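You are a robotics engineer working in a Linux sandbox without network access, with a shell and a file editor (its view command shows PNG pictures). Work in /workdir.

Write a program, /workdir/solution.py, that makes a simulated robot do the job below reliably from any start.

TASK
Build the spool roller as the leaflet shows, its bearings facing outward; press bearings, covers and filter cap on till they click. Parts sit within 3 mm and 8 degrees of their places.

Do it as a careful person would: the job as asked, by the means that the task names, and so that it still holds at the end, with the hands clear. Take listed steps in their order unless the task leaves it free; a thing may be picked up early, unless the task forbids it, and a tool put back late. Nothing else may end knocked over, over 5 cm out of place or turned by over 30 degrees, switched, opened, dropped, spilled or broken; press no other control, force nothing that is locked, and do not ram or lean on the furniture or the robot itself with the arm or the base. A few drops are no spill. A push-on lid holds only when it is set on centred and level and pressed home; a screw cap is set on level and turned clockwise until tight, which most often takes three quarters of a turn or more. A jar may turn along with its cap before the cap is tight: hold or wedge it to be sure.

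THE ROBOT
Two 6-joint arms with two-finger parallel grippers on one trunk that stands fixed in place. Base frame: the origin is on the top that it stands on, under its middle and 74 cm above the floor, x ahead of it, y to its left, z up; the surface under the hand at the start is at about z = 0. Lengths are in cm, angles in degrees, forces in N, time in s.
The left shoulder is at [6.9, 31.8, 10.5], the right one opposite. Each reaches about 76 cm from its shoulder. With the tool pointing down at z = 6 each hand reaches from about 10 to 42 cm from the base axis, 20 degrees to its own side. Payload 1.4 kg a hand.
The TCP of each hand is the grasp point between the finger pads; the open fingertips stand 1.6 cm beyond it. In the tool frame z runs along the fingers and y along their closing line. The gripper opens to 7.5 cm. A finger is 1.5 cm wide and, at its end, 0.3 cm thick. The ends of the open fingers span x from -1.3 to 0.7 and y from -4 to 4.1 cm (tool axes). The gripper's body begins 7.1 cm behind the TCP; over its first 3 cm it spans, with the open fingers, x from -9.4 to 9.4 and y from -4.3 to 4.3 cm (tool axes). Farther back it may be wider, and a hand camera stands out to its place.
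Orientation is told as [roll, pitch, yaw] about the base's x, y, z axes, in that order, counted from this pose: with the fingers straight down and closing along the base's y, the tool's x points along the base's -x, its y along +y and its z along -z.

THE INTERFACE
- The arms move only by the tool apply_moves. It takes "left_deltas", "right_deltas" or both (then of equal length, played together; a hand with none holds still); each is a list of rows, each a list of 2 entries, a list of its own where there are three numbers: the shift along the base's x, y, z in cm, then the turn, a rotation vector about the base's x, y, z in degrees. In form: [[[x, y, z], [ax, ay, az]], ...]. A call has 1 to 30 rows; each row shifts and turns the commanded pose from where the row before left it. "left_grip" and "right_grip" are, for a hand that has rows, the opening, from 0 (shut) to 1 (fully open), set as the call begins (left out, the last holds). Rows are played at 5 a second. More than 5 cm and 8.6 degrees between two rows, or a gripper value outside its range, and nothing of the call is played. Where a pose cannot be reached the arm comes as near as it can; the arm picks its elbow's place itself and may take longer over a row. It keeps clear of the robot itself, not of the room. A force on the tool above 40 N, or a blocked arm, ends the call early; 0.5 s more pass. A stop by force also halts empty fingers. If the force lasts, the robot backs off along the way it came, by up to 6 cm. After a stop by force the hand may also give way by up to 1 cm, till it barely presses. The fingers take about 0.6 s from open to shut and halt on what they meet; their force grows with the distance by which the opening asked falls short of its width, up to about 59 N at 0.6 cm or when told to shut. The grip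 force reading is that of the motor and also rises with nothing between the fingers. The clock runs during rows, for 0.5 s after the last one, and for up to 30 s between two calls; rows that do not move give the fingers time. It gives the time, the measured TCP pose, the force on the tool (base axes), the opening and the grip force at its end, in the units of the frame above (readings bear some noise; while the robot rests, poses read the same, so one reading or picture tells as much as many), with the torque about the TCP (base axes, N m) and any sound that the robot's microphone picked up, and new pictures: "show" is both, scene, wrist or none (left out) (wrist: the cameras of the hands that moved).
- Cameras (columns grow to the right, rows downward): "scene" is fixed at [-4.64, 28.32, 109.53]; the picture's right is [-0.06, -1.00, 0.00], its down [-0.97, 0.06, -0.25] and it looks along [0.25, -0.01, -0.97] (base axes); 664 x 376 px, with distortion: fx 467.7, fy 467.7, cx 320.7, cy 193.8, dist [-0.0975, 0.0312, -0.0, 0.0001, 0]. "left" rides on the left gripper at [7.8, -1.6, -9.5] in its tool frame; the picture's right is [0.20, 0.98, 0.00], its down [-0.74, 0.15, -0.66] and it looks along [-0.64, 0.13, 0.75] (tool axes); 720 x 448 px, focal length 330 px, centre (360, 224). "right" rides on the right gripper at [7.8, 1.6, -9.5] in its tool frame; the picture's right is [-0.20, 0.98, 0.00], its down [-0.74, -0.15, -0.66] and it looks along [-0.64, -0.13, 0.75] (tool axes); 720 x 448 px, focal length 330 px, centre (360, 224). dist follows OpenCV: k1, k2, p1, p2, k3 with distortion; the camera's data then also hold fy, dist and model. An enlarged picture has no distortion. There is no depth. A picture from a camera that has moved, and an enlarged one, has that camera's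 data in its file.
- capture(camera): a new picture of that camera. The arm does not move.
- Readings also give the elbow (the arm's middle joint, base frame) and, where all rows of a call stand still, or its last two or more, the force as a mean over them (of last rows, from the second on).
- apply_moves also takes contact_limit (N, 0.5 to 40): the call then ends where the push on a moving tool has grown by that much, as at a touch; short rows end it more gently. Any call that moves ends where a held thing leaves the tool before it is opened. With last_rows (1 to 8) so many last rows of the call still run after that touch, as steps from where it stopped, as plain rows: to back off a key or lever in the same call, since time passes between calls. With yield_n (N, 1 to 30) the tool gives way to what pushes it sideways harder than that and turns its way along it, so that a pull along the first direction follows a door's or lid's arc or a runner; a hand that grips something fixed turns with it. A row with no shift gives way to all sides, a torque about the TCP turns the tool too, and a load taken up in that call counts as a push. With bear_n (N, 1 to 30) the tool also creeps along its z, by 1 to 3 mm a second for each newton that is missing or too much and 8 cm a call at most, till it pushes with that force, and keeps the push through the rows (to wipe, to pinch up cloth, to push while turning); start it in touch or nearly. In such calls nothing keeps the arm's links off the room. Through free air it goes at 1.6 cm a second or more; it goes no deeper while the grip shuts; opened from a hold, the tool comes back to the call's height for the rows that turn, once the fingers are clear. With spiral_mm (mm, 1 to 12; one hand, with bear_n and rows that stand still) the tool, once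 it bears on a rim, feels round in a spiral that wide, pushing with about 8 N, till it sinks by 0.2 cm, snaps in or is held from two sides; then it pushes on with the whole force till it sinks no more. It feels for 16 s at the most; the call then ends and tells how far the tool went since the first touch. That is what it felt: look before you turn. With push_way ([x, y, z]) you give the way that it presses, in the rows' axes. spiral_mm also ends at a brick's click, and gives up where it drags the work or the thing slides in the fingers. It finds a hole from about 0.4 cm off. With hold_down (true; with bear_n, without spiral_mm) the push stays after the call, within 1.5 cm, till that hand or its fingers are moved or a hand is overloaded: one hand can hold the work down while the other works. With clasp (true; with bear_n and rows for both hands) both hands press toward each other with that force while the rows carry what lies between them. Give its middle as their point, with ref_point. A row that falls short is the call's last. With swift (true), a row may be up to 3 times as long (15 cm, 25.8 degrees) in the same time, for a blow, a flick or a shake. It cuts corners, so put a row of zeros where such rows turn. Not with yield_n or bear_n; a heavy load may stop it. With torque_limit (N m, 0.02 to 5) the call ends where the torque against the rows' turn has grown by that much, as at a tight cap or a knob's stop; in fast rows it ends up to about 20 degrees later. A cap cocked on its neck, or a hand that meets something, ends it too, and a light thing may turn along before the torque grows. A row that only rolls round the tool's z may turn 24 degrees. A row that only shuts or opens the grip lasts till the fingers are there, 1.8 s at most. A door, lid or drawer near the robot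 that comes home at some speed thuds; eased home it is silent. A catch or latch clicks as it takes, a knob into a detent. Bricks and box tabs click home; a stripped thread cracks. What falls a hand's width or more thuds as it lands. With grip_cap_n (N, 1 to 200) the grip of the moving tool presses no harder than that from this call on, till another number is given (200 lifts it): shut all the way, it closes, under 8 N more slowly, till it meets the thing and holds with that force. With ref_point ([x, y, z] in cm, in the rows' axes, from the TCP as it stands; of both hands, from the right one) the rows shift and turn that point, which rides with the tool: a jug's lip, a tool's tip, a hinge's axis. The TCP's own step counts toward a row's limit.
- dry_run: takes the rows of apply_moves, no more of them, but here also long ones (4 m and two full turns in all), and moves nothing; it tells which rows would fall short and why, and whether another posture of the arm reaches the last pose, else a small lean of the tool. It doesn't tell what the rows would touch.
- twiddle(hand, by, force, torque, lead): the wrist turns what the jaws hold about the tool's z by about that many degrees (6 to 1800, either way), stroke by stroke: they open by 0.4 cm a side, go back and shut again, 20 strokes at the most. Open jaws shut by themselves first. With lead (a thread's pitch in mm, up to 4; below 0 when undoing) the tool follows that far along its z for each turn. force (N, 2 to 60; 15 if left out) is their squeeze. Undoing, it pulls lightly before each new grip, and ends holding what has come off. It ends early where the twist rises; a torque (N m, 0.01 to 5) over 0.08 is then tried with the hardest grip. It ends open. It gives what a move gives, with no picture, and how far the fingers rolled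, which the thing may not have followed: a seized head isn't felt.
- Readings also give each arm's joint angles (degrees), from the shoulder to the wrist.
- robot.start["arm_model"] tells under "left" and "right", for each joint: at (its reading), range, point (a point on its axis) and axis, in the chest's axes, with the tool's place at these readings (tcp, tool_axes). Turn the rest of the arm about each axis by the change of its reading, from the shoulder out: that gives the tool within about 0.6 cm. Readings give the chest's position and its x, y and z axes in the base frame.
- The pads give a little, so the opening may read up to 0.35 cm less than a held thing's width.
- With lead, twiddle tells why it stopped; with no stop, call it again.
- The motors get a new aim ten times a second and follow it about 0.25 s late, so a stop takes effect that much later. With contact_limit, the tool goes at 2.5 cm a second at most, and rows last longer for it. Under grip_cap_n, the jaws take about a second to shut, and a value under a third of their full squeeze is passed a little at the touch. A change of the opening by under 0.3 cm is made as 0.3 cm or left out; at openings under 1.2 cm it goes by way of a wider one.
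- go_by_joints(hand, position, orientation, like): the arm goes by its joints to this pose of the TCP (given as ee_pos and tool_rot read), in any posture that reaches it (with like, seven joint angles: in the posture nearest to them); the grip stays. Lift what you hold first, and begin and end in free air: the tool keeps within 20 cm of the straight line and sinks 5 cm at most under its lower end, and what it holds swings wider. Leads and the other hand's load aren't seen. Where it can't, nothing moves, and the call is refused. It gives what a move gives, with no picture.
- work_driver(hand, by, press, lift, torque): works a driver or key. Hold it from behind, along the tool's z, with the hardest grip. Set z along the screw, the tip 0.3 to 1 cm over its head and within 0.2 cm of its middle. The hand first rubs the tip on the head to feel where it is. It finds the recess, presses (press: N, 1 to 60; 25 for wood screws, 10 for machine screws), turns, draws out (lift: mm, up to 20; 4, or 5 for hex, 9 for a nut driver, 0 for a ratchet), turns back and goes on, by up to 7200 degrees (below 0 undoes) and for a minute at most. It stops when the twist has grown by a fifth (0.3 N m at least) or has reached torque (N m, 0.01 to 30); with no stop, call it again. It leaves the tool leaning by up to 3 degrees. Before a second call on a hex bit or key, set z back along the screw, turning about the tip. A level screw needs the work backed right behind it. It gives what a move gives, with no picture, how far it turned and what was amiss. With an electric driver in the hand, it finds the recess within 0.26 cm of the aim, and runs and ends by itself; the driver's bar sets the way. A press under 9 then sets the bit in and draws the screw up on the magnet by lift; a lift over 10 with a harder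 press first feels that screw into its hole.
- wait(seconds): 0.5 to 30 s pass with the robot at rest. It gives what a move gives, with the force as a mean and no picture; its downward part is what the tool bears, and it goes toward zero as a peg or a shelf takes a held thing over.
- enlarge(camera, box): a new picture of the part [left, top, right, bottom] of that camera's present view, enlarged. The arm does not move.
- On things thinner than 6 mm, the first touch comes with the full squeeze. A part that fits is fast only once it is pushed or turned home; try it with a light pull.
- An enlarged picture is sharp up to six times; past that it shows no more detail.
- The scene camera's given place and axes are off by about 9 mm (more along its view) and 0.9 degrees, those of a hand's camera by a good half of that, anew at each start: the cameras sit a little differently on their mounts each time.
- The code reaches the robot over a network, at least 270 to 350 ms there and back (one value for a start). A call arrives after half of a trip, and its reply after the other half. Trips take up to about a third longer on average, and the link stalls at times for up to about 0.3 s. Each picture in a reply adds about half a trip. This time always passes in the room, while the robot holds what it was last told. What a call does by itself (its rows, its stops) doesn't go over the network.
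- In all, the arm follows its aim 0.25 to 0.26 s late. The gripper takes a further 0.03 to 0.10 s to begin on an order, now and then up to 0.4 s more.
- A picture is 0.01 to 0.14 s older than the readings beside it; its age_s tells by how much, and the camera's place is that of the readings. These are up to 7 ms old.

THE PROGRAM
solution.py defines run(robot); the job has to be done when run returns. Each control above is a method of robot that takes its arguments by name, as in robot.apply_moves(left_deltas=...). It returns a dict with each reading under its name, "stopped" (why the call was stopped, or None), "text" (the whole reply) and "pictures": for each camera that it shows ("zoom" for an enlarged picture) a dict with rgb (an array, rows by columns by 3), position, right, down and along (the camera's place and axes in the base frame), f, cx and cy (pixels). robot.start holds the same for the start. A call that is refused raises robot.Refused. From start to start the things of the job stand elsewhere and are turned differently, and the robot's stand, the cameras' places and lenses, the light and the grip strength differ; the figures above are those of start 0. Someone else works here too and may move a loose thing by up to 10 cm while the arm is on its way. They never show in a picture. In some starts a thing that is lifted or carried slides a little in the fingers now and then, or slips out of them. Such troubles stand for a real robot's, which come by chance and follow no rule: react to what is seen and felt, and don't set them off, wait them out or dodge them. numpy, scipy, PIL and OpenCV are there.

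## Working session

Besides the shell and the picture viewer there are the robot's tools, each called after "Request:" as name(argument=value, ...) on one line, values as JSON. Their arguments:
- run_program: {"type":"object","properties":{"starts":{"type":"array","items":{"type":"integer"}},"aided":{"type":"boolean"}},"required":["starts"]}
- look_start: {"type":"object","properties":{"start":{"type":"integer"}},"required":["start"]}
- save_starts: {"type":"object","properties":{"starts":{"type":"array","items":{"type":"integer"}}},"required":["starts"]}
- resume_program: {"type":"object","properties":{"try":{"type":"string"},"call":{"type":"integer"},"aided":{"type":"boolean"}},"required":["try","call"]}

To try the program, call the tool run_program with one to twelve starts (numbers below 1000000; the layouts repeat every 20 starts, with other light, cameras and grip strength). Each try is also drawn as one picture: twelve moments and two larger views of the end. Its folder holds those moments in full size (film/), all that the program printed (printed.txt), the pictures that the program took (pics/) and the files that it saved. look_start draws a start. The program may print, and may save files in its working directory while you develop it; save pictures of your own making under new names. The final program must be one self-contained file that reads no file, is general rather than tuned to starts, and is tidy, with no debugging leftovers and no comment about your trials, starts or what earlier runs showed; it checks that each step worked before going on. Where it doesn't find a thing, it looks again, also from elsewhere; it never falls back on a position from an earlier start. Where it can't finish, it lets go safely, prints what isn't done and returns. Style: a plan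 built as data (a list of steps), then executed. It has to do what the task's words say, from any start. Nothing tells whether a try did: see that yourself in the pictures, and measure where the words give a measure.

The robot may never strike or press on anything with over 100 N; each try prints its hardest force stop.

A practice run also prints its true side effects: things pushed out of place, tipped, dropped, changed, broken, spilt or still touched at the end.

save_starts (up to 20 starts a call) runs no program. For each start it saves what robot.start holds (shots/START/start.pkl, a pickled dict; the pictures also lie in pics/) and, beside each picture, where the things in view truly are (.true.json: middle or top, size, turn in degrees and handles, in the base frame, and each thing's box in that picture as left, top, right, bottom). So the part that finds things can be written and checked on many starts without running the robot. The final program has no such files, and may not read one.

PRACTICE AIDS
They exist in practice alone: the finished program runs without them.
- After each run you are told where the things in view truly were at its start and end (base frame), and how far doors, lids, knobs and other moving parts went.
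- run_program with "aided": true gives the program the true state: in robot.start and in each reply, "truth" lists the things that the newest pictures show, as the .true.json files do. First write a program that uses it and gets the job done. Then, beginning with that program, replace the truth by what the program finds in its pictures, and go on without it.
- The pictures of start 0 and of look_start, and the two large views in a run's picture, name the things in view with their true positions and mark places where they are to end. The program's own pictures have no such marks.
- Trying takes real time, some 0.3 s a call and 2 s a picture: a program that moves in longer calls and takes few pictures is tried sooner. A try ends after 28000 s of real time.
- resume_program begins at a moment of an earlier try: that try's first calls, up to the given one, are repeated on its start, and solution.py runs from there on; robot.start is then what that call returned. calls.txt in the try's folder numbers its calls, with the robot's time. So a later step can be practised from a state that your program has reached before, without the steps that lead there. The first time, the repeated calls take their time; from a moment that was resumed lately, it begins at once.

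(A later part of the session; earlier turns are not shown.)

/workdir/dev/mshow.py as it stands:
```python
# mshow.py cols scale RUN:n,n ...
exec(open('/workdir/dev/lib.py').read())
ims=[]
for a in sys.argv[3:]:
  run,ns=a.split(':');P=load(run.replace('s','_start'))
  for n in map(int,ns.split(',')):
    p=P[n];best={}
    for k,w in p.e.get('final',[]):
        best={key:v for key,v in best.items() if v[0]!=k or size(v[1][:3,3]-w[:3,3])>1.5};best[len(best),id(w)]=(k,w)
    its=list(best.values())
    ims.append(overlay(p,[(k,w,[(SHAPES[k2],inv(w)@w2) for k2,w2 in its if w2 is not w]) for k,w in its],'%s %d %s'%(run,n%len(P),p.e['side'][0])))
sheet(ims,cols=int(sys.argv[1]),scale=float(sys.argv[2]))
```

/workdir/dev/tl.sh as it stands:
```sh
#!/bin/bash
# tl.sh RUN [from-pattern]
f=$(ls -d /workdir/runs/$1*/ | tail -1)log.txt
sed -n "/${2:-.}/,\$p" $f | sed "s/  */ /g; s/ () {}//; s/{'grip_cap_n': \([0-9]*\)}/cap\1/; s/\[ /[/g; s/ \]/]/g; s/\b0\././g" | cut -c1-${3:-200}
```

Request:
run_program(starts=[21,24,28,32,35,36], aided=true)

```text
start 21: the program ran to its end; ended at 721 s after 450 calls; force stops 0; side effects: none; picture: runs/023_start21/film.png
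truly, at the start (base frame, cm): roller cheek middle [25.0, 34.1, 2.4], turned -154.0 degrees; roller cheek middle [41.5, 35.0, 1.9], turned 18.0 degrees; filter cup middle [32.4, 57.3, 1.4], turned 2.0 degrees; felt plug middle [43.8, 50.9, 1.0], turned 89.0 degrees; skate bearing middle [25.0, -0.9, 2.0], turned -93.0 degrees; skate bearing middle [24.7, -6.6, 2.0], turned -93.0 degrees; bearing cover middle [39.2, -11.3, 1.9], turned -17.0 degrees; skate bearing middle [24.4, -12.3, 2.0], turned -93.0 degrees; skate bearing middle [24.0, -18.0, 2.0], turned -93.0 degrees; bearing cover middle [37.3, -19.9, 1.5], turned 174.0 degrees; filter cap middle [23.0, 43.2, 2.0], turned -39.0 degrees; blue shorts middle [43.9, -37.2, 3.2], its own corners (two of the hem, then the upper outer ends) [[39.9, -42.0, 0.1], [50.9, -40.1, 0.1], [52.6, -42.3, 2.6], [39.6, -46.3, 0.5]], the middle of its top edge [52.4, -38.0, 4.5], 19% lying open; bearing board middle [31.0, -9.8, 1.0], turned -93.0 degrees; yellow t-shirt middle [42.9, 67.6, 3.5], its own corners (two of the hem, then the upper outer ends) [[36.9, 65.2, 0.1], [42.0, 69.9, 0.1], [53.5, 66.5, 0.1], [45.4, 63.7, 0.1]], the middle of its top edge [44.5, 65.5, 7.7], 17% lying open; cheek board middle [30.9, 41.6, 0.8], turned -91.0 degrees
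truly, at the end (base frame, cm): roller cheek middle [25.6, 18.8, 3.4], turned -90.0 degrees; roller cheek middle [32.0, 18.8, 3.4], turned 90.0 degrees; filter cup middle [32.4, 57.3, 1.4], turned 2.0 degrees; skate bearing middle [25.0, -0.9, 2.0], turned -93.0 degrees; skate bearing middle [25.6, 14.3, 4.2], turned -96.0 degrees; bearing cover middle [39.2, -11.3, 1.9], turned -17.0 degrees; skate bearing middle [25.6, 23.3, 4.2], turned 175.0 degrees; skate bearing middle [24.0, -18.0, 2.0], turned -93.0 degrees; bearing cover middle [33.1, 18.8, 4.1], turned 90.0 degrees; cheek board middle [30.9, 41.6, 0.8], turned -91.0 degrees; roller base middle [28.8, 16.0, 2.3], turned -90.0 degrees; bearing board middle [31.0, -9.8, 1.0], turned -93.0 degrees; blue shorts middle [43.9, -37.2, 3.2], its own corners (two of the hem, then the upper outer ends) [[39.9, -42.0, 0.1], [50.9, -40.1, 0.1], [52.6, -42.3, 2.6], [39.6, -46.3, 0.5]], the middle of its top edge [52.4, -38.0, 4.5], 19% lying open; yellow t-shirt middle [42.9, 67.6, 3.5], its own corners (two of the hem, then the upper outer ends) [[36.9, 65.2, 0.1], [42.0, 69.9, 0.1], [53.5, 66.5, 0.1], [45.4, 63.7, 0.1]], the middle of its top edge [44.5, 65.5, 7.7], 17% lying open; roller leaflet middle [59.8, 15.3, 13.3], turned -90.0 degrees
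Done: near cheek
Done: far cheek
Done: first near bearing
Done: second near bearing
Setback: stopped in row 10 (left hand): the arm was blocked (hand on something outside); the commanded pose is now the measured one
Setback: the base is not where it was
Setback: the base is not where it was
Setback: the base is not where it was
Setback: the left hand finds no way
Setback: the left hand finds no way
Setback: the left hand finds no way
Setback: the left hand finds no way
Setback: the left hand finds no way
Setback: the left hand finds no way
Not done: near cover, first far bearing, second far bearing, far cover, filter cup, felt plug, filter cap

start 24: the program ran to its end; ended at 697 s after 396 calls; force stops 0; side effects: none; picture: runs/023_start24/film.png
truly, at the start (base frame, cm): roller cheek middle [25.9, 37.6, 2.6], turned -90.0 degrees; roller cheek middle [35.4, 37.6, 2.6], turned -90.0 degrees; filter cup middle [43.7, 33.5, 1.4], turned 89.0 degrees; felt plug middle [37.3, 48.1, 2.1], turned 150.0 degrees; skate bearing middle [23.9, -0.3, 2.0], turned -90.0 degrees; skate bearing middle [23.9, -6.0, 2.0], turned -90.0 degrees; bearing cover middle [33.0, -18.8, 1.5], turned -163.0 degrees; skate bearing middle [23.9, -11.7, 2.0], turned -90.0 degrees; skate bearing middle [23.9, -17.4, 2.0], turned -90.0 degrees; bearing cover middle [42.1, 2.7, 1.1], turned -67.0 degrees; filter cap middle [41.4, 53.3, 1.7], turned 26.0 degrees; blue shorts middle [43.9, -37.2, 3.2], its own corners (two of the hem, then the upper outer ends) [[39.9, -42.0, 0.1], [50.9, -40.1, 0.1], [52.6, -42.3, 2.6], [39.6, -46.3, 0.5]], the middle of its top edge [52.4, -38.0, 4.5], 19% lying open; cheek board middle [30.6, 41.6, 0.8], turned -90.0 degrees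; roller leaflet middle [57.7, 22.8, 13.3], turned -89.0 degrees; roller base middle [28.8, 16.0, 2.3], turned -90.0 degrees; bearing board middle [30.4, -8.8, 1.0], turned -90.0 degrees
truly, at the end (base frame, cm): roller cheek middle [34.7, 16.5, 3.5], turned 76.0 degrees; roller cheek middle [28.6, 18.0, 3.4], turned -104.0 degrees; felt plug middle [37.3, 48.1, 2.1], turned 150.0 degrees; skate bearing middle [23.9, -0.4, 2.0], turned -90.0 degrees; skate bearing middle [29.6, 22.4, 4.2], turned -159.0 degrees; bearing cover middle [37.4, 15.9, 0.7], turned 77.0 degrees; skate bearing middle [27.5, 13.6, 4.2], turned -155.0 degrees; skate bearing middle [23.9, -17.5, 2.0], turned -90.0 degrees; bearing cover middle [42.2, 2.7, 1.1], turned -67.0 degrees; filter cap middle [41.4, 53.3, 1.7], turned 26.0 degrees; cheek board middle [30.6, 41.6, 0.8], turned -90.0 degrees; bearing board middle [30.4, -8.9, 1.0], turned -90.0 degrees; roller base middle [31.0, 14.5, 2.3], turned -104.0 degrees; blue shorts middle [43.9, -37.2, 3.2], its own corners (two of the hem, then the upper outer ends) [[39.9, -42.0, 0.1], [50.9, -40.1, 0.1], [52.6, -42.3, 2.6], [39.6, -46.3, 0.5]], the middle of its top edge [52.4, -38.0, 4.5], 19% lying open; roller leaflet middle [57.7, 22.8, 13.3], turned -89.0 degrees; yellow t-shirt middle [42.9, 67.6, 3.5], its own corners (two of the hem, then the upper outer ends) [[36.9, 65.2, 0.1], [42.0, 69.9, 0.1], [53.5, 66.5, 0.1], [45.4, 63.7, 0.1]], the middle of its top edge [44.5, 65.5, 7.7], 17% lying open
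Done: near cheek
Done: far cheek
Done: first near bearing
Done: second near bearing
Setback: the left hand fell short
Setback: the left hand fell short
Setback: the base is not where it was
Setback: the base is not where it was
Setback: the base is not where it was
Setback: the base is not where it was
Setback: the base is not where it was
Setback: the base is not where it was
Setback: the base is not where it was
Setback: the base is not where it was
Not done: near cover, first far bearing, second far bearing, far cover, filter cup, felt plug, filter cap

start 28: the program ran to its end; ended at 1290 s after 796 calls; force stops 0; side effects: none; picture: runs/023_start28/film.png
truly, at the start (base frame, cm): roller cheek middle [24.9, 45.6, 2.4], turned -79.0 degrees; roller cheek middle [36.0, 50.6, 2.0], turned -128.0 degrees; filter cup middle [33.0, 64.2, 2.2], turned 39.0 degrees; felt plug middle [31.6, 40.4, 2.1], turned -123.0 degrees; skate bearing middle [19.3, 9.0, 2.0], turned -90.0 degrees; skate bearing middle [19.3, 3.3, 2.0], turned -90.0 degrees; bearing cover middle [14.4, 13.4, 1.0], turned 83.0 degrees; skate bearing middle [19.3, -2.4, 2.0], turned -90.0 degrees; skate bearing middle [19.3, -8.1, 2.0], turned -90.0 degrees; bearing cover middle [33.8, -0.2, 2.0], turned -114.0 degrees; filter cap middle [19.5, 60.4, 2.0], turned -90.0 degrees; blue shorts middle [38.9, -27.2, 3.2], its own corners (two of the hem, then the upper outer ends) [[34.9, -32.0, 0.1], [45.9, -30.1, 0.1], [47.6, -32.3, 2.6], [34.6, -36.3, 0.5]], the middle of its top edge [47.4, -28.0, 4.5], 19% lying open; roller leaflet middle [54.6, 29.1, 13.3], turned -92.0 degrees; roller base middle [23.8, 26.0, 2.3], turned -90.0 degrees; cheek board middle [25.7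, 51.9, 0.8], turned -90.0 degrees; bearing board middle [25.8, 0.5, 1.0], turned -90.0 degrees
truly, at the end (base frame, cm): roller cheek middle [20.7, 28.8, 3.4], turned -90.0 degrees; roller cheek middle [27.0, 28.8, 3.4], turned 90.0 degrees; filter cup middle [23.8, 19.1, 5.0], turned -135.0 degrees; felt plug middle [23.8, 19.1, 6.2], turned -141.0 degrees; skate bearing middle [20.6, 24.3, 4.2], turned 90.0 degrees; skate bearing middle [27.1, 33.3, 4.2], turned -92.0 degrees; bearing cover middle [19.6, 28.8, 4.1], turned -90.0 degrees; skate bearing middle [27.1, 24.3, 4.2], turned 40.0 degrees; skate bearing middle [20.6, 33.3, 4.2], turned 88.0 degrees; bearing cover middle [28.1, 28.8, 4.1], turned -90.0 degrees; filter cap middle [23.8, 19.1, 6.9], turned -176.0 degrees; roller base middle [23.9, 26.0, 2.3], turned -90.0 degrees; blue shorts middle [38.9, -27.2, 3.2], its own corners (two of the hem, then the upper outer ends) [[34.9, -32.0, 0.1], [45.9, -30.1, 0.1], [47.6, -32.3, 2.6], [34.6, -36.3, 0.5]], the middle of its top edge [47.4, -28.0, 4.5], 19% lying open; cheek board middle [25.7, 51.9, 0.8], turned -90.0 degrees; bearing board middle [25.8, 0.5, 1.0], turned -90.0 degrees; roller leaflet middle [54.6, 29.1, 13.3], turned -92.0 degrees
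Done: near cheek
Done: far cheek
Done: first near bearing
Done: second near bearing
Setback: the right hand does not get to the cover
Setback: the left hand fell short
Setback: the left hand finds no way
Done: near cover
Done: first far bearing
Done: second far bearing
Done: far cover
Done: filter cup
Done: felt plug
Done: filter cap
The spool roller is built.

start 32: the program ran to its end; ended at 1254 s after 689 calls; force stops 0; side effects: none; picture: runs/023_start32/film.png
truly, at the start (base frame, cm): roller cheek middle [24.1, 41.1, 2.4], turned -161.0 degrees; roller cheek middle [39.8, 43.6, 2.1], turned 107.0 degrees; filter cup middle [40.0, 54.1, 2.2], turned 59.0 degrees; felt plug middle [24.4, 55.3, 2.1], turned 160.0 degrees; skate bearing middle [24.3, 4.0, 2.0], turned -90.0 degrees; skate bearing middle [24.3, -1.7, 2.0], turned -90.0 degrees; bearing cover middle [29.2, -4.4, 2.1], turned 100.0 degrees; skate bearing middle [24.3, -7.4, 2.0], turned -90.0 degrees; skate bearing middle [24.3, -13.1, 2.0], turned -90.0 degrees; bearing cover middle [41.8, 8.4, 1.3], turned 64.0 degrees; filter cap middle [31.6, 59.9, 1.7], turned -171.0 degrees; blue shorts middle [43.9, -32.2, 3.2], its own corners (two of the hem, then the upper outer ends) [[39.9, -37.0, 0.1], [50.9, -35.1, 0.1], [52.6, -37.3, 2.6], [39.6, -41.3, 0.5]], the middle of its top edge [52.4, -33.0, 4.5], 19% lying open; cheek board middle [30.8, 46.5, 0.8], turned -90.0 degrees; bearing board middle [30.8, -4.5, 1.0], turned -90.0 degrees; yellow t-shirt middle [42.9, 72.6, 3.5], its own corners (two of the hem, then the upper outer ends) [[36.9, 70.2, 0.1], [42.0, 74.9, 0.1], [53.5, 71.5, 0.1], [45.4, 68.7, 0.1]], the middle of its top edge [44.5, 70.5, 7.7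], 17% lying open; roller base middle [28.8, 21.0, 2.3], turned -90.0 degrees
truly, at the end (base frame, cm): roller cheek middle [25.6, 23.8, 3.4], turned -90.0 degrees; roller cheek middle [31.9, 23.9, 3.4], turned 90.0 degrees; felt plug middle [24.4, 55.3, 2.1], turned 160.0 degrees; skate bearing middle [23.2, 2.9, 1.6], turned 138.0 degrees; bearing cover middle [24.5, 23.8, 4.1], turned 90.0 degrees; skate bearing middle [32.0, 19.4, 4.2], turned -88.0 degrees; bearing cover middle [41.8, 8.4, 1.3], turned 64.0 degrees; filter cap middle [31.6, 59.9, 1.7], turned -171.0 degrees; cheek board middle [30.8, 46.5, 0.8], turned -90.0 degrees; roller base middle [28.8, 21.0, 2.3], turned -90.0 degrees; bearing board middle [30.8, -4.5, 1.0], turned -90.0 degrees; blue shorts middle [43.9, -32.2, 3.2], its own corners (two of the hem, then the upper outer ends) [[39.9, -37.0, 0.1], [50.9, -35.1, 0.1], [52.6, -37.3, 2.6], [39.6, -41.3, 0.5]], the middle of its top edge [52.4, -33.0, 4.5], 19% lying open; roller leaflet middle [60.4, 29.4, 13.3], turned -88.0 degrees
Done: near cheek
Done: far cheek
Done: first near bearing
Setback: the bearing slipped out of the left hand
Done: second near bearing
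Setback: the right hand fell short
Done: near cover
Done: first far bearing
Setback: the right hand finds no way
Setback: the left hand fell short
Setback: the right hand fell short
Setback: the left hand finds no way
Setback: the right hand fell short
Setback: the left hand does not get to the bearing
Setback: the fingers did not close on the bearing as they should
Setback: the bearing slipped out of the left hand
Setback: the right hand fell short
Setback: the left hand finds no way
Not done: second far bearing, far cover, filter cup, felt plug, filter cap

start 35: the program ran to its end; ended at 1496 s after 841 calls; force stops 0; side effects: sr cup is still touched; picture: runs/023_start35/film.png
truly, at the start (base frame, cm): roller cheek middle [19.7, 47.2, 1.6], turned -90.0 degrees; roller cheek middle [41.2, 46.5, 2.0], turned 157.0 degrees; filter cup middle [42.3, 63.4, 1.4], turned 161.0 degrees; felt plug middle [18.7, 61.8, 1.0], turned -90.0 degrees; skate bearing middle [24.3, 9.0, 2.0], turned -90.0 degrees; skate bearing middle [24.3, 3.3, 2.0], turned -90.0 degrees; bearing cover middle [33.1, -5.9, 1.5], turned 60.0 degrees; skate bearing middle [24.3, -2.4, 2.0], turned -90.0 degrees; skate bearing middle [24.3, -8.1, 2.0], turned -90.0 degrees; bearing cover middle [40.2, 8.6, 1.8], turned -122.0 degrees; filter cap middle [35.8, 54.8, 2.0], turned 151.0 degrees; blue shorts middle [43.9, -27.2, 3.2], its own corners (two of the hem, then the upper outer ends) [[39.9, -32.0, 0.1], [50.9, -30.1, 0.1], [52.6, -32.3, 2.6], [39.6, -36.3, 0.5]], the middle of its top edge [52.4, -28.0, 4.5], 19% lying open; cheek board middle [30.8, 51.5, 0.8], turned -90.0 degrees; yellow t-shirt middle [42.9, 77.6, 3.5], its own corners (two of the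 hem, then the upper outer ends) [[36.9, 75.2, 0.1], [42.0, 79.9, 0.1], [53.5, 76.5, 0.1], [45.4, 73.7, 0.1]], the middle of its top edge [44.5, 75.5, 7.7], 17% lying open; bearing board middle [30.8, 0.5, 1.0], turned -90.0 degrees; roller base middle [28.8, 26.0, 2.3], turned -90.0 degrees
truly, at the end (base frame, cm): roller cheek middle [32.0, 28.9, 3.4], turned 90.0 degrees; roller cheek middle [25.6, 28.9, 3.4], turned -90.0 degrees; filter cup middle [22.7, 2.4, 14.8], turned -176.0 degrees; felt plug middle [18.7, 61.8, 1.0], turned -90.0 degrees; skate bearing middle [25.6, 24.4, 4.2], turned -172.0 degrees; bearing cover middle [24.5, 28.9, 4.1], turned -90.0 degrees; skate bearing middle [32.1, 24.4, 4.2], turned -90.0 degrees; bearing cover middle [33.1, 28.9, 4.1], turned -90.0 degrees; filter cap middle [35.8, 54.8, 2.0], turned 151.0 degrees; bearing board middle [30.8, 0.5, 1.0], turned -90.0 degrees; roller base middle [28.8, 26.0, 2.3], turned -90.0 degrees; blue shorts middle [43.9, -27.2, 3.2], its own corners (two of the hem, then the upper outer ends) [[39.9, -32.0, 0.1], [50.9, -30.1, 0.1], [52.6, -32.3, 2.6], [39.6, -36.3, 0.5]], the middle of its top edge [52.4, -28.0, 4.5], 19% lying open; roller leaflet middle [60.7, 23.6, 13.3], turned -90.0 degrees
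Done: near cheek
Done: far cheek
Done: first near bearing
Setback: the right hand fell short
Done: second near bearing
Setback: the base is not where it was
Setback: the base is not where it was
Setback: the base is not where it was
Done: near cover
Done: first far bearing
Setback: the fingers did not close on the bearing as they should
Setback: the fingers did not close on the bearing as they should
Done: second far bearing
Setback: the right hand fell short
Setback: the right hand fell short
Setback: the right hand fell short
Setback: the right hand fell short
Setback: the right hand fell short
Setback: the left hand fell short
Done: far cover
Setback: the left camera does not show the cup in the other hand

start 36: the program ran to its end; ended at 7384 s after 2908 calls; force stops 0; side effects: none; picture: runs/023_start36/film.png
truly, at the start (base frame, cm): roller cheek middle [26.6, 47.3, 2.6], turned -94.0 degrees; roller cheek middle [37.7, 48.4, 2.6], turned 84.0 degrees; filter cup middle [18.2, 42.1, 1.4], turned -97.0 degrees; felt plug middle [31.9, 53.3, 2.1], turned -102.0 degrees; skate bearing middle [24.3, 9.0, 2.0], turned -90.0 degrees; skate bearing middle [24.3, 3.3, 2.0], turned -90.0 degrees; bearing cover middle [35.4, -8.7, 1.5], turned -113.0 degrees; skate bearing middle [24.3, -2.4, 2.0], turned -90.0 degrees; skate bearing middle [24.3, -8.1, 2.0], turned -90.0 degrees; bearing cover middle [39.8, 8.5, 1.5], turned -71.0 degrees; filter cap middle [16.7, 57.0, 1.2], turned 156.0 degrees; blue shorts middle [43.9, -27.2, 3.2], its own corners (two of the hem, then the upper outer ends) [[39.9, -32.0, 0.1], [50.9, -30.1, 0.1], [52.6, -32.3, 2.6], [39.6, -36.3, 0.5]], the middle of its top edge [52.4, -28.0, 4.5], 19% lying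 open; cheek board middle [31.7, 50.9, 0.8], turned -94.0 degrees; yellow t-shirt middle [42.9, 77.6, 3.5], its own corners (two of the hem, then the upper outer ends) [[36.9, 75.2, 0.1], [42.0, 79.9, 0.1], [53.5, 76.5, 0.1], [45.4, 73.7, 0.1]], the middle of its top edge [44.5, 75.5, 7.7], 17% lying open; bearing board middle [30.8, 0.5, 1.0], turned -90.0 degrees; roller base middle [28.8, 26.0, 2.3], turned -90.0 degrees
truly, at the end (base frame, cm): roller cheek middle [31.9, 28.8, 3.4], turned 90.0 degrees; roller cheek middle [25.6, 28.8, 3.4], turned -90.0 degrees; filter cup middle [18.2, 42.1, 1.4], turned -97.0 degrees; felt plug middle [31.9, 53.3, 2.1], turned -102.0 degrees; bearing cover middle [33.0, 28.8, 4.1], turned -90.0 degrees; bearing cover middle [24.5, 28.8, 4.1], turned 90.0 degrees; filter cap middle [16.7, 57.0, 1.2], turned 156.0 degrees; roller base middle [28.7, 26.0, 2.3], turned -90.0 degrees; cheek board middle [31.7, 50.9, 0.8], turned -94.0 degrees; blue shorts middle [43.9, -27.2, 3.2], its own corners (two of the hem, then the upper outer ends) [[39.9, -32.0, 0.1], [50.9, -30.1, 0.1], [52.6, -32.3, 2.6], [39.6, -36.3, 0.5]], the middle of its top edge [52.4, -28.0, 4.5], 19% lying open; bearing board middle [30.8, 0.5, 1.0], turned -90.0 degrees; roller leaflet middle [56.2, 30.4, 13.3], turned -93.0 degrees
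Done: near cheek
Done: far cheek
Done: first near bearing
Setback: the right hand fell short
Done: second near bearing
Done: near cover
Done: first far bearing
Done: second far bearing
Done: far cover
Setback: the left hand fell short
Setback: no cup is to be seen
Setback: no cup is to be seen
Setback: no cup is to be seen
Setback: no cup is to be seen
Setback: no cup is to be seen
Setback: the cup is not where it was
Setback: no cup is to be seen
Setback: no cup is to be seen
Setback: no cup is to be seen
Not done: filter cup, felt plug, filter cap
```

```bash
cd /workdir; ls runs | tail -6
```

```text
023_start21
023_start24
023_start28
023_start32
023_start35
023_start36
```

```bash
cd /workdir; dev/tl.sh 023_start21 "in hand near cover" 190 | head -32; echo; dev/tl.sh 023_start24 "in hand near cover" 190 | head -22
```

```text
===== CHECKPOINT 376 in hand near cover
 #377 t595 l 19 (None,) {} [22.69 18.81 8.76] err [-.23 -.22 -.12] F [-.5 .5 1.] w 1.21 38.0 
 pic 152 left f 330
 fit bas+che+che+bea+bea match .81 at [28.7 16.19 -.12] moved [-.12 -.03 -.16 -.18 -.21 -.09]
OFF [.21 3.61 1.83] [-.19 .33 .5] true-est [.11 -.17 -.15]
 pic 153 left f 462
 locate cover sure .40 at [23.03 18.69 7.79] tilt 88 moved [-.01 -.01 . -.05 .93 -.24]
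 locate cover sure .40 at [23.04 18.69 7.77] tilt 88 moved [-.01 -.02 -.02 .06 .96 -.21]
 locate cover sure .40 at [23.04 18.69 7.77] tilt 88 moved [-.01 -.02 -.02 .06 .96 -.21]
 locate cover sure .40 at [23.04 18.69 7.77] tilt 88 moved [-.01 -.03 -.05 14.97 1.54 -.88]
 locate cover sure .40 at [23.04 18.69 7.78] tilt 88 moved [-.01 -.01 .02 -14.88 .35 .44]
 locate cover sure .40 at [23.04 18.68 7.76] tilt 88 moved [-.01 -.07 -.08 34.87 2.31 -1.76]
 locate cover sure .33 at [23.07 18.23 7.78] tilt 88 moved [.02 -.47 .06 -31.34 -.94 1.91]
HELD left slip [-.17 -.05 -.19 .1 .39 -.03]
 #380 t598 l 3 [22.64 18.93 7.05] err [-.12 -.09 -.09] F [.9 -.5 -.9] w 1.21 36.8 
 #381 t600 l 4 [22.61 18.95 5.15] err [-.15 -.07 .01] F [. -1.1 -.1] w 1.21 37.8 
 pic 154 left f 330
 fit bas+che+che+bea+bea match .75 at [28.67 16.26 .02] moved [-.03 .07 .14 .63 .17 .37]
 fit bas+che+che+bea+bea match .38 at [27.83 23.35 .27] moved [.96 -.41 .27 -1.35 3.11 .07]
 fit bas+che+che+bea+bea match .77 at [28.64 21.76 -.3] moved [1.77 -2. -.3 -1.87 -.85 .32]
 identify base sure .16 at [-2.45 -6.76 -.41] tilt 1
 fit bas+che+che+bea+bea match .31 at [-2.5 -6.84 -.61] moved [-.05 -.08 -.61 -.75 1.08 -.09]
 fit bas+che+che+bea+bea match .34 at [-1.47 -7.05 -.2] moved [.98 -.29 -.2 -1.91 -.73 1.47]
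 fit bas+che+che+bea+bea match .45 at [63.25 .93 .77] moved [-.25 .28 .77 -7.71 3.73 .28]
 fit bas+che+che+bea+bea match .31 at [62.88 .79 .89] moved [-.62 .14 .89 .03 -2.94 .3]
OFF [.09 .15 -9.38] [6.88 -178.27 1.3] true-est [-12.14 -.08 -.39]
FEEL
SETBACK stopped in row 10 (left hand): the arm was blocked (hand on something outside); the commanded pose is now the measured one
 SETBACK in play stopped in row 10 (left hand): the arm was blocked (hand on something outside); the commanded pose is now the measured one left hand out of reach, approached as far as the a
 #384 t608 l 12 [23.4 18.81 5.03] err [.64 -.21 -.11] F [2. -.1 -.4] w 1.21 37.4 stops so far: 1
 #385 t610 l 6 [23.32 18.91 8.2] err [.56 -.11 -.44] F [. -.6 -1.] w 1.21 37.0 stops so far: 1
===== CHECKPOINT 385 begin near cover

===== CHECKPOINT 340 in hand near cover
 #341 t595 l 19 (None,) {} [22.63 19.19 9.4] err [-.22 -.28 -.17] F [. . .2] w 1.22 32.2 
 pic 142 left f 330
 fit bas+che+che+bea+bea match .86 at [28.58 15.52 .17] moved [-.02 -1.02 -.49 -2.29 .11 1.41]
OFF [-.62 3.95 1.94] [2.31 .18 -1.21] true-est [.09 -.04 .17]
 pic 143 left f 442
 locate cover sure .43 at [22.98 19.1 8.24] tilt 88 moved [-.01 -. -. .01 .45 -.12]
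 locate cover sure .44 at [22.98 19.09 8.23] tilt 88 moved [-. -.01 -.01 -.13 .47 -.15]
 locate cover sure .44 at [22.98 19.09 8.23] tilt 88 moved [-. -.01 -.01 -.13 .47 -.15]
 locate cover sure .44 at [22.98 19.09 8.23] tilt 88 moved [-. .02 -.04 14.82 .09 -.69]
 locate cover sure .43 at [22.98 19.1 8.23] tilt 88 moved [-.01 -.05 . -15.1 .86 .39]
 locate cover sure .44 at [22.98 19.09 8.23] tilt 88 moved [-. .05 -.09 34.78 -.42 -1.41]
 locate cover sure .44 at [22.98 19.1 8.24] tilt 88 moved [-.01 -.1 .01 -35.05 1.35 1.1]
HELD left slip [-.14 -.04 -.01 -.13 .73 .07]
 #344 t598 l 3 [22.7 18.68 7.49] err [-.09 .15 .04] F [.7 . .4] w 1.22 32.9 
 #345 t600 l 4 [22.71 18.69 5.57] err [-.08 .16 .12] F [-1.5 .7 -1.2] w 1.22 32.6 
 pic 144 left f 330
 fit bas+che+che+bea+bea match .82 at [28.63 15.5 .17] moved [.05 -.02 -. -.31 -.36 -.05]
OFF [-.16 .1 1.79] [.68 .11 -.08] true-est [.05 -.06 .05]
FEEL
 #347 t602 l 2 [23.23 18.94 5.35] err [-.31 .4 -.11] F [-.6 .8 -.4] w 1.22 32.2 
 #348 t603 l 2 [23.61 18.46 5.54] err [-.25 .33 -.04] F [-1.1 -.1 -.6] w 1.22 32.2 
```

```bash
cd /workdir && grep -h "SETBACK in play" runs/023*/log.txt | sed 's/  */ /g' | cut -c17-330 | head -24; tail -22 runs/023_start35/log.txt | cut -c1-160
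```

```text
 stopped in row 10 (left hand): the arm was blocked (hand on something outside); the commanded pose is now the measured one left hand out of reach, approached as far as the arm can: row 9 (row 9: joint 4 at its end (1 is at the shoulder); short by 0.3 cm and 5.0 degrees) | stops so far: 1 | stopped in row 10 (lef
 the left hand fell short left hand out of reach, approached as far as the arm can: row 15 (row 15: the arm would meet the other arm; short by 2.6 cm and 4.0 degrees)
 the left hand fell short left hand out of reach, approached as far as the arm can: row 14 (row 14: joint 6 at its end (1 is at the shoulder); short by 0.4 cm and 5.0 degrees)
 the left hand fell short left hand out of reach, approached as far as the arm can: row 16 (row 16: the arm would meet the other arm; short by 1.4 cm and 3.0 degrees)
 the bearing slipped out of the left hand heard: thud | stopped in row 8 (left hand): the held thing left the tool; the commanded pose is now the measured one
 the right hand fell short right hand out of reach, approached as far as the arm can: row 12 (row 12: the arm would meet the other arm; short by 2.6 cm and 4.0 degrees)
 the left hand fell short left hand out of reach, approached as far as the arm can: row 25 (row 25: the arm would meet the other arm; short by 3.1 cm and 5.0 degrees)
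 the right hand fell short right hand out of reach, approached as far as the arm can: row 24 (row 24: the arm would meet the other arm; short by 2.3 cm and 5.0 degrees)
 the right hand fell short right hand out of reach, approached as far as the arm can: row 24 (row 24: the arm would meet the other arm; short by 1.4 cm and 2.0 degrees)
 the bearing slipped out of the left hand stopped in row 6 (left hand): the held thing left the tool; the commanded pose is now the measured one
 the right hand fell short right hand out of reach, approached as far as the arm can: row 3 (row 3: the arm would meet the other arm; short by 0.7 cm and 1.0 degrees)
 the right hand fell short right hand out of reach, approached as far as the arm can: row 9 (row 9: the arm would meet the other arm; short by 2.4 cm and 2.0 degrees)
 the right hand fell short right hand out of reach, approached as far as the arm can: row 12 (row 12: the arm would meet the other arm; short by 0.7 cm and 1.0 degrees)
 the right hand fell short right hand out of reach, approached as far as the arm can: row 13 (row 13: the arm would meet the other arm; short by 0.4 cm and 1.0 degrees)
 the right hand fell short right hand out of reach, approached as far as the arm can: row 11 (row 11: the arm would meet the other arm; short by 1.3 cm and 2.0 degrees)
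 the right hand fell short right hand out of reach, approached as far as the arm can: row 20 (row 20: the arm would meet the other arm; short by 1.1 cm and 2.0 degrees)
 the right hand fell short right hand out of reach, approached as far as the arm can: row 11 (row 11: the arm would meet the other arm; short by 1.4 cm and 2.0 degrees)
 the left hand fell short left hand out of reach, approached as far as the arm can: row 22 (row 22: the arm would meet the other arm; short by 3.3 cm and 3.0 degrees)
 the right hand fell short right hand out of reach, approached as far as the arm can: row 15 (row 15: the arm would meet the other arm; short by 2.1 cm and 2.0 degrees)
 the left hand fell short left hand out of reach, approached as far as the arm can: row 1 (row 1: the arm would meet the robot's body; short by 0.3 cm and 0.0 degrees)
    r=f(*a,**k)
  File "solution.py", line 1285, in take
    sighting(hand, thing, (1.2, 5))
    ~~~~~~~~^^^^^^^^^^^^^^^^^^^^^^^
  File "solution.py", line 1273, in sight_offered
    results.append(fit(picture, both, guess, slack, back=back))
                   ~~~^^^^^^^^^^^^^^^^^^^^^^^^^^^^^^^^^^^^^^^^
  File "solution.py", line 1734, in fit
    r=_fit(p,parts,guess,slack,plays,back);parts=r.parts;names=[NAME.get(id(s),'hand') for s,_ in parts]
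  File "solution.py", line 511, in fit
    slope, *rest = edge_evidence(back.picture, part, [part], back.anchor, reach)
                   ~~~~~~~~~~~~~^^^^^^^^^^^^^^^^^^^^^^^^^^^^^^^^^^^^^^^^^^^^^^^^
  File "solution.py", line 432, in edge_evidence
    points, pixels, normals, outer = picture.marks(shape, where @ at, riders, 200 + 300 // len(parts))
                                     ~~~~~~~~~~~~~^^^^^^^^^^^^^^^^^^^^^^^^^^^^^^^^^^^^^^^^^^^^^^^^^^^^
  File "solution.py", line 400, in marks
    edges, shares, outline = shape.edge_marks(eye, spacing)
                             ~~~~~~~~~~~~~~~~^^^^^^^^^^^^^^
  File "solution.py", line 131, in edge_marks
    marks = np.arange(spacing / 2, run[-1], spacing)
                                   ~~~^^^^
IndexError: index -1 is out of bounds for axis 0 with size 0
```

```bash
cd /workdir && dev/tl.sh 023_start24 "in hand near cover" 170 | grep -v locate | sed -n '13,60p'; python dev/mshow.py 2 1 023s21:152,154
```

```text
FEEL
 #347 t602 l 2 [23.23 18.94 5.35] err [-.31 .4 -.11] F [-.6 .8 -.4] w 1.22 32.2 
 #348 t603 l 2 [23.61 18.46 5.54] err [-.25 .33 -.04] F [-1.1 -.1 -.6] w 1.22 32.2 
 #349 t605 l 2 [23.61 18.46 5.54] err [-.18 .25 .04] F [-.6 .1 .2] w 1.22 32.5 
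 #350 t606 l 2 [23.65 18.46 5.52] err [-.08 .17 .09] F [.1 -.2 -.3] w 1.22 32.0 
 pic 145 left f 330
 fit bas+che+che+bea+bea match .76 at [28.65 15.54 .14] moved [.02 .03 -.04 -.05 .08 -.03]
 fit bas+che+che+bea+bea match .79 at [28.7 21.07 -.05] moved [.76 .68 -.05 -1.86 .18 -.89]
 fit bas+che+che+bea+bea match .58 at [28.65 19.97 .1] moved [.71 -.41 .1 -3.56 -.45 -1.61]
 fit bas+che+che+bea+bea match .38 at [62.01 -1.04 -.01] moved [.07 .21 -.01 2.82 -.59 -.4]
 fit bas+che+che+bea+bea match .31 at [61.78 -.94 -.17] moved [-.17 .31 -.17 3.53 .29 -.66]
OFF [-.06 -.02 -8.32] [-1.36 -3.81 -179.91] true-est [-10.23 -.2 -.02]
SETBACK the left hand fell short
 SETBACK in play the left hand fell short left hand out of reach, approached as far as the arm can: row 14 (row 14: joint 6 at its end (1 is at the shoulder); short by .4
 #353 t616 l 17 [24.5 16.14 5.5] err [1.71 -2.39 .05] F [-1.4 1.5 -.1] w 1.22 32.8 
 #354 t618 l 6 [24.63 15.97 8.79] err [1.84 -2.56 -.16] F [.3 .2 -.3] w 1.22 32.6 
===== CHECKPOINT 354 begin near cover
 pic 146 left f 442
HELD left slip [-.14 -.03 -.01 -.46 .73 -.28]
===== CHECKPOINT 355 in hand near cover
 #357 t627 l 32 (None,) {} [36.33 15.68 9.38] err [1.91 -2.57 .38] F [-1.5 .7 -.5] w 1.22 32.6 
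 pic 147 left f 330
 fit bas+che+che+bea+bea match .81 at [32.31 19.77 .08] moved [3.61 -1.3 .13 1.85 .58 -13.92]
OFF [-.29 3.88 .66] [-.81 5.68 9.8] true-est [9.49 -.31 -.24]
 pic 148 left f 442
HELD left slip [-.14 -.03 -.01 -.47 .73 -.12]
 #360 t630 l 3 [37.97 14.39 7.65] err [.77 -1.19 .13] F [-1.6 .4 .6] w 1.22 32.6 
 #361 t632 l 4 [38.27 14.17 5.69] err [1.07 -1.41 .17] F [-.1 1.1 1.7] w 1.22 32.6 
 pic 149 left f 330
 fit bas+che+che+bea+bea match .70 at [32.24 19.75 -.12] moved [-.07 -.02 -.2 -.65 -.4 -.21]
 fit bas+che+che+bea+bea match .52 at [30.04 11.29 -.34] moved [.24 2.54 -.34 4.94 -2.86 7.39]
 fit bas+che+che+bea+bea match .26 at [29.91 10.76 -.68] moved [.11 2.01 -.68 -.97 .77 1.91]
SETBACK the base is not where it was
 #363 t634 l 2 [38.26 14.17 5.68] err [1.06 -1.41 .16] F [.7 -.3 .2] w 1.22 32.6 
 #364 t637 l 6 [38.08 14.29 8.57] err [.88 -1.29 -.45] F [.3 -.1 -.3] w 1.22 32.1 
===== CHECKPOINT 364 begin near cover
 pic 150 left f 442
HELD left slip [-.14 -.03 -.01 -.61 .73 -.05]
===== CHECKPOINT 365 in hand near cover
 #366 t639 l 2 (None,) {} [38.08 14.28 8.58] err [.88 -1.3 -.44] F [-1.1 . -1.1] w 1.22 32.1 
 pic 151 left f 330
 fit bas+che+che+bea+bea match .74 at [32.24 19.76 -.06] moved [-.07 -.01 -.14 -.37 -.92 -.11]
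 fit bas+che+che+bea+bea match .53 at [30.02 11.14 -.27] moved [.28 1.44 -.27 3.51 -1.86 10.15]
 fit bas+che+che+bea+bea match .38 at [30.25 12.51 -.95] moved [.51 2.81 -.95 .27 -3.53 7.35]
 fit bas+che+che+bea+bea match .39 at [60.26 17.27 -.04] moved [.17 .24 -.04 .31 .55 .35]
 fit bas+che+che+bea+bea match .51 at [59.29 16.44 1.06] moved [-.8 -.58 1.06 -1.43 1.53 .81]
 fit bas+che+che+bea+bea match .46 at [72.79 37.24 -.67] moved [1.38 -1.63 -.67 -.36 .06 3.74]
 fit bas+che+che+bea+bea match .59 at [71.44 38.2 -.07] moved [.04 -.67 -.07 -.88 1.51 -.33]
```

View /tmp/a.png

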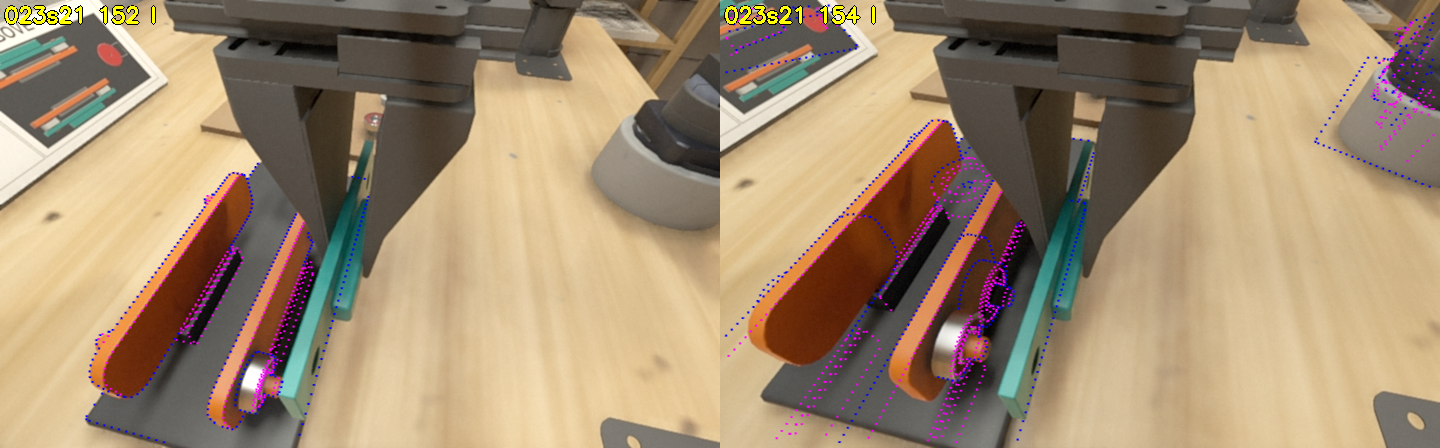

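```bash
cd /workdir && sed -n '5,8p' runs/023_start35/calls.txt | cut -c1-300; for r in 28 32 35 36; do echo == $r; dev/tl.sh 023_start$r . 125 | grep -E "^( #|TAKE|ROUTE|=====| SETBACK in)" | grep -B2 -E "SETBACK in play the (left|right) hand fell" | sed 's/SETBACK in play.*row \([0-9]*\) .*/SHORT row \1/; s/ err .*//; s/SETBACK in play.*/SHORT/' | tr '\n' ';' | sed 's/--;/\n/g'; echo; done
```

```text
5 8.8 s apply_moves
6 9.1 s capture
7 13.1 s apply_moves
8 14.5 s apply_moves
== 28
ROUTE cover [('l', 5, 'rib'), ('r', 33, 'end'), ('l', 1, 'mount')] cpu 3;TAKE left cover rib [14.94 12.33 .99]; SHORT row 16;
== 32
ROUTE cover [('r', 23, 'edges'), ('l', 1, 'mount')] cpu 1;TAKE right cover edges [41.91 7.87 1.18]; SHORT row 12;
ROUTE bearing [('l', 29, 'lying'), ('r', 2, 'mount'), ('l', 11, 'mount')] cpu 3;TAKE left bearing lying [18.91 13.2 .82]; SHORT row 25;
ROUTE bearing [('r', 30, 'lying'), ('l', 0, 'mount')] cpu 3;TAKE right bearing lying [19.18 11.1 .27]; SHORT row 24;
ROUTE bearing [('r', 31, 'lying'), ('l', 22, 'mount')] cpu 2;TAKE right bearing lying [19.16 11.16 .4]; SHORT row 24;
TAKE right bearing lying [23.04 2.04 1.79]; #681 t1235 r 15 (3.6,) {} [20.19 -1.06 6.42]; SHORT row 3;
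== 35
ROUTE bearing [('r', 25, 'lying'), ('l', 10, 'mount')] cpu 2;TAKE right bearing lying [24.4 8.45 1.96]; SHORT row 9;
ROUTE cover [('r', 23, 'edges'), ('l', 1, 'mount')] cpu 3;TAKE right cover edges [40.1 8.29 1.3]; SHORT row 12;
ROUTE cover [('r', 11, 'rib'), ('l', 1, 'mount')] cpu 3;TAKE right cover rib [40.46 7.79 1.49]; SHORT row 13;
ROUTE cover [('r', 23, 'edges'), ('l', 1, 'mount')] cpu 3;TAKE right cover edges [40.26 8.27 1.53]; SHORT row 11;
ROUTE cover [('r', 11, 'rib'), ('l', 1, 'mount')] cpu 3;TAKE right cover rib [40.44 7.79 1.47]; SHORT row 20;
ROUTE cover [('r', 23, 'edges'), ('l', 1, 'mount')] cpu 3;TAKE right cover edges [40.29 8.3 1.51]; SHORT row 11;
ROUTE cover [('l', 20, 'edges'), ('r', 34, 'end'), ('l', 0, 'mount')] cpu 3;TAKE left cover edges [39.95 10.94 2.68]; SHORT row 22;
== 36
ROUTE bearing [('r', 25, 'lying'), ('l', 11, 'mount')] cpu 4;TAKE right bearing lying [24.07 9.39 1.93]; SHORT row 15;
TAKE left cup side [18.23 41.72 1.54]; #674 t1158 l 18 (4.199999999999999,) {} [15.36 42.01 6.26]; SHORT row 1;
```

```bash
cd /workdir && dev/tl.sh 023_start36 "begin filter cup" 130 | grep -v "fit bas" | head -24;  dev/tl.sh 023_start35 "begin filter cup" 130 | grep -vE "fit bas|^ #|locate" | head -70
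```

```text
===== CHECKPOINT 666 begin filter cup
 #667 t1130 l 8 (1.5,) {} [18.69 41.41 11.26] err [.23 -.1 .26] F [1.1 -.1 -.1] w 1.52 .1 
 pic 263 left f 330
 identify cup sure .18 at [34.61 16.61 2.28] tilt 89
 identify cup sure .42 at [46.63 44.17 1.85] tilt 60
 identify plug sure .72 at [32.25 52.62 1.46] tilt 6
 identify cap sure .73 at [16.91 56.43 .62] tilt 177
 #669 t1136 l 12 (1.5,) {} [44.52 43.65 11.01] err [-.34 .1 .21] F [-2.2 -.2 .4] w 1.52 .1 
 pic 264 left f 330
 identify cup sure .39 at [30.21 34.4 1.71] tilt 104
 #671 t1142 l 20 (1.5,) {} [30.51 34.32 10.98] err [.3 -.08 -.02] F [-.9 -1.2 -.6] w 1.52 .1 
 pic 265 left f 330
 identify cup sure .22 at [27.43 33.34 1.74] tilt 85
 identify cup sure .67 at [18.22 41.7 1.58] tilt 88
 identify cup sure .16 at [27.71 47.09 .93] tilt 31
 identify cap sure .67 at [16.78 56.49 1.] tilt 176
 pic 266 left f 1917
 identify cup sure .81 at [18.23 41.72 1.54] tilt 89
 locate cup sure .80 at [18.22 41.72 1.54] tilt 89 moved [. .02 -.04 .97 -1.38 -.27]
ROUTE cup [('l', 103, 'side'), ('r', 132, 'side'), ('l', 3, 'mount')] cpu 8
TAKE left cup side [18.23 41.72 1.54]
 #674 t1158 l 18 (4.199999999999999,) {} [15.36 42.01 6.26] err [-.01 -.09 -.03] F [-.6 1.3 .1] w 4.22 .0 
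 pic 267 left f 900
 follow cup sure .67 at [19.18 41.75 2.08] tilt 90 moved [.95 .03 .54 -1.31 -.61 .45]
===== CHECKPOINT 783 begin filter cup
 pic 308 left f 330
 pic 309 left f 330
 identify cup sure .83 at [42.09 64.01 1.79] tilt 58
 pic 310 left f 1551
 identify cup sure .70 at [42.09 64. 1.78] tilt 59
ROUTE cup [('l', 79, 'side'), ('r', 36, 'bottom'), ('l', 7, 'mount')] cpu 6
TAKE left cup side [42.09 64. 1.79]
 pic 311 left f 802
 follow cup sure .53 at [42.18 63.9 1.95] tilt 58 moved [.09 -.09 .16 .95 .12 .49]
 pic 312 left f 1094
 follow cup sure .55 at [42.2 63.82 1.82] tilt 58 moved [.02 -.09 -.13 .73 .37 .46]
 pic 313 left f 1102
 follow cup sure .49 at [42.07 63.95 1.93] tilt 58 moved [-.13 .14 .11 -.2 .1 .29]
 pic 314 left f 1102
 follow cup sure .53 at [42.05 63.96 1.87] tilt 58 moved [-.03 .01 -.06 .07 .08 .07]
 pic 315 left f 1141
HELD left slip [.14 .01 -.01 .05 .32 .36]
 pic 316 left f 1144
HELD left slip [.13 .01 -.01 -.15 .32 .36]
TAKE right cup bottom [25.23 -1.67 6.44]
 pic 317 right f 600
 pic 318 left f 332
 fit cup+han match .94 at [24.9 -.06 8.73] moved [-.33 1.6 2.28 4.43 -.44 1.72]
 fit cup+han match .94 at [24.9 -.06 8.72] moved [-.33 1.6 2.28 4.42 -.43 1.69]
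 fit cup+han match .94 at [24.9 -.06 8.72] moved [-.72 1.05 3.42 4.41 -.42 1.69]
 pic 319 right f 696
 pic 320 left f 433
 fit cup+han match .98 at [24.68 .01 8.62] moved [-.22 .08 -.11 .16 -.12 .24]
 fit cup+han match .98 at [24.68 .01 8.62] moved [-.22 .08 -.11 .16 -.12 .24]
 fit cup+han match .97 at [24.68 .01 8.62] moved [-.33 -.14 .07 .16 -.13 .23]
 pic 321 right f 665
 pic 322 left f 641
 fit cup+han match .97 at [24.52 -.1 8.45] moved [-.15 -.11 -.16 .03 .03 -.22]
 fit cup+han match .97 at [24.52 -.1 8.45] moved [-.15 -.11 -.16 .03 .03 -.22]
 fit cup+han match .97 at [24.52 -.1 8.45] moved [-.17 -.1 -.25 .03 .03 -.22]
 pic 323 right f 665
 pic 324 left f 645
 fit cup+han match .97 at [24.5 -.09 8.49] moved [-.02 .01 .04 .06 -.03 .05]
 fit cup+han match .97 at [24.5 -.09 8.49] moved [-.02 .01 .04 .06 -.03 .05]
 fit cup+han match .97 at [24.5 -.09 8.49] moved [.03 -.09 .09 .05 -.03 .04]
 pic 325 right f 665
 pic 326 left f 645
 fit cup+han match .98 at [24.53 -.12 8.47] moved [.03 -.03 -.01 .04 -. -.04]
 fit cup+han match .98 at [24.53 -.12 8.47] moved [.03 -.03 -.01 .04 -. -.04]
 fit cup+han match .97 at [24.53 -.12 8.47] moved [.16 -.08 .01 .04 .01 -.05]
 pic 327 right f 1236
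HELD right slip [-.06 .01 -.04 -.36 -.33 -.03]
 pic 328 right f 1242
HELD right slip [-.06 .01 -.04 -.39 -.33 .01]
TAKE left cup mount [21.72 3.13 17.43]
 pic 329 left f 586
 pic 330 right f 593
 fit cup+han match .48 at [20.41 5.12 16.86] moved [-1.31 1.99 -.57 -4.53 3.01 2.6]
 fit cup+han match .48 at [20.59 5.09 16.94] moved [-1.13 1.96 -.49 -1.1 -.15 3.38]
 fit cup+han match .49 at [20.38 5.25 16.86] moved [-1.33 2.33 .16 -3.82 2.12 -.51]
 fit cup+han match .51 at [23.4 5.24 16.67] moved [.29 -.54 -1.62 -5.23 .29 -3.19]
 fit cup+han match .45 at [21.28 1.07 19.19] moved [1.51 -.75 .28 -9.14 -1.49 -2.56]
 fit cup+han match .48 at [20.32 5.44 16.75] moved [2.13 -.93 -.84 -2.64 2.79 -.87]
 fit cup+han match .46 at [20.38 5.37 16.78] moved [-.08 2.18 -.79 2.19 -.73 -1.46]
 fit cup+han match .45 at [21.53 -.5 19.65] moved [-.12 -2.87 -.7 -3.92 -1.75 1.93]
 fit cup+han match .44 at [23.14 1.68 21.15] moved [.7 -1.27 -.87 -1.96 -1.13 -5.58]
SETBACK the left camera does not show the cup in the other hand
===== CHECKPOINT 833 begin filter cup
 pic 331 right f 1242
HELD right slip [-.06 .01 -.04 -.38 -.33 .01]
ROUTE cup [('r', 36, 'bottom'), ('l', 6, 'mount')] cpu 4
 pic 332 right f 1242
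HELD right slip [-.06 .01 -.04 -.34 -.33 -.]
TAKE left cup mount [21.09 2.77 16.57]
```

```bash
cd /workdir && python dev/mshow.py 3 .66 023s35:329,330,333 023s36:263,264,265,268,269,270; dev/tl.sh 023_start36 "begin filter cup" 130 | grep -v "fit bas" | sed -n '25,50p'
```

```text
SETBACK the left hand fell short
 SETBACK in play the left hand fell short left hand out of reach, approached as far as the arm can: row 1 (row 1: the arm would me
 #677 t1161 l 3 [16.19 41.95 6.66] err [-.06 -.1 -.13] F [-.5 -.8 -.7] w 4.22 .1 
===== CHECKPOINT 677 begin filter cup
 #678 t1168 l 30 (1.5,) {} [19.23 41.75 11.14] err [.05 . .14] F [-.4 .3 .3] w 1.52 .1 
 pic 268 left f 330
 identify cup sure .15 at [33.71 17.1 1.11] tilt 4
 identify cup sure .39 at [46.72 44.6 1.71] tilt 92
 identify plug sure .66 at [32.51 52.61 1.35] tilt 2
 identify cap sure .76 at [17.04 56.43 .63] tilt 178
 #680 t1175 l 11 (1.5,) {} [44.57 43.81 10.86] err [-.39 -.15 .06] F [-3.6 -.2 -1.1] w 1.52 .2 
 pic 269 left f 330
 identify cup sure .44 at [30.22 34.51 1.8] tilt 105
 #682 t1179 l 13 (1.5,) {} [30.53 34.6 10.87] err [.31 .09 -.13] F [.8 .8 -1.1] w 1.52 .1 
 pic 270 left f 330
 identify plug sure .79 at [32.08 53. 1.44] tilt 2
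 #684 t1184 l 8 (1.5,) {} [43.67 34.28 10.88] err [-.22 -.16 .08] F [-1.1 -1. -.6] w 1.52 .0 
 pic 271 left f 330
 identify plug sure .62 at [32.02 53.31 1.76] tilt 7
 #686 t1190 l 10 (None,) {} [19.34 34.93 14.11] err [.34 -.07 .11] F [1.2 -.6 1.5] w 1.52 .1 
 #687 t1192 r 8 (1.5,) {} [21.74 -45.16 11.] err [-.24 .2 .] F [-.9 1.4 -.2] w 1.5 .0 
 pic 272 right f 330
 identify cup sure .26 at [5.31 -58.86 1.73] tilt 10
 identify cup sure .29 at [9.19 -59.44 1.5] tilt 17
 identify cup sure .40 at [13.57 -59.5 1.43] tilt 55
 identify cup sure .39 at [18.06 -58.96 1.58] tilt 12bash:  5969 Killed                     python dev/mshow.py 3 .66 023s35:329,330,333 023s36:263,264,265,268,269,270
```

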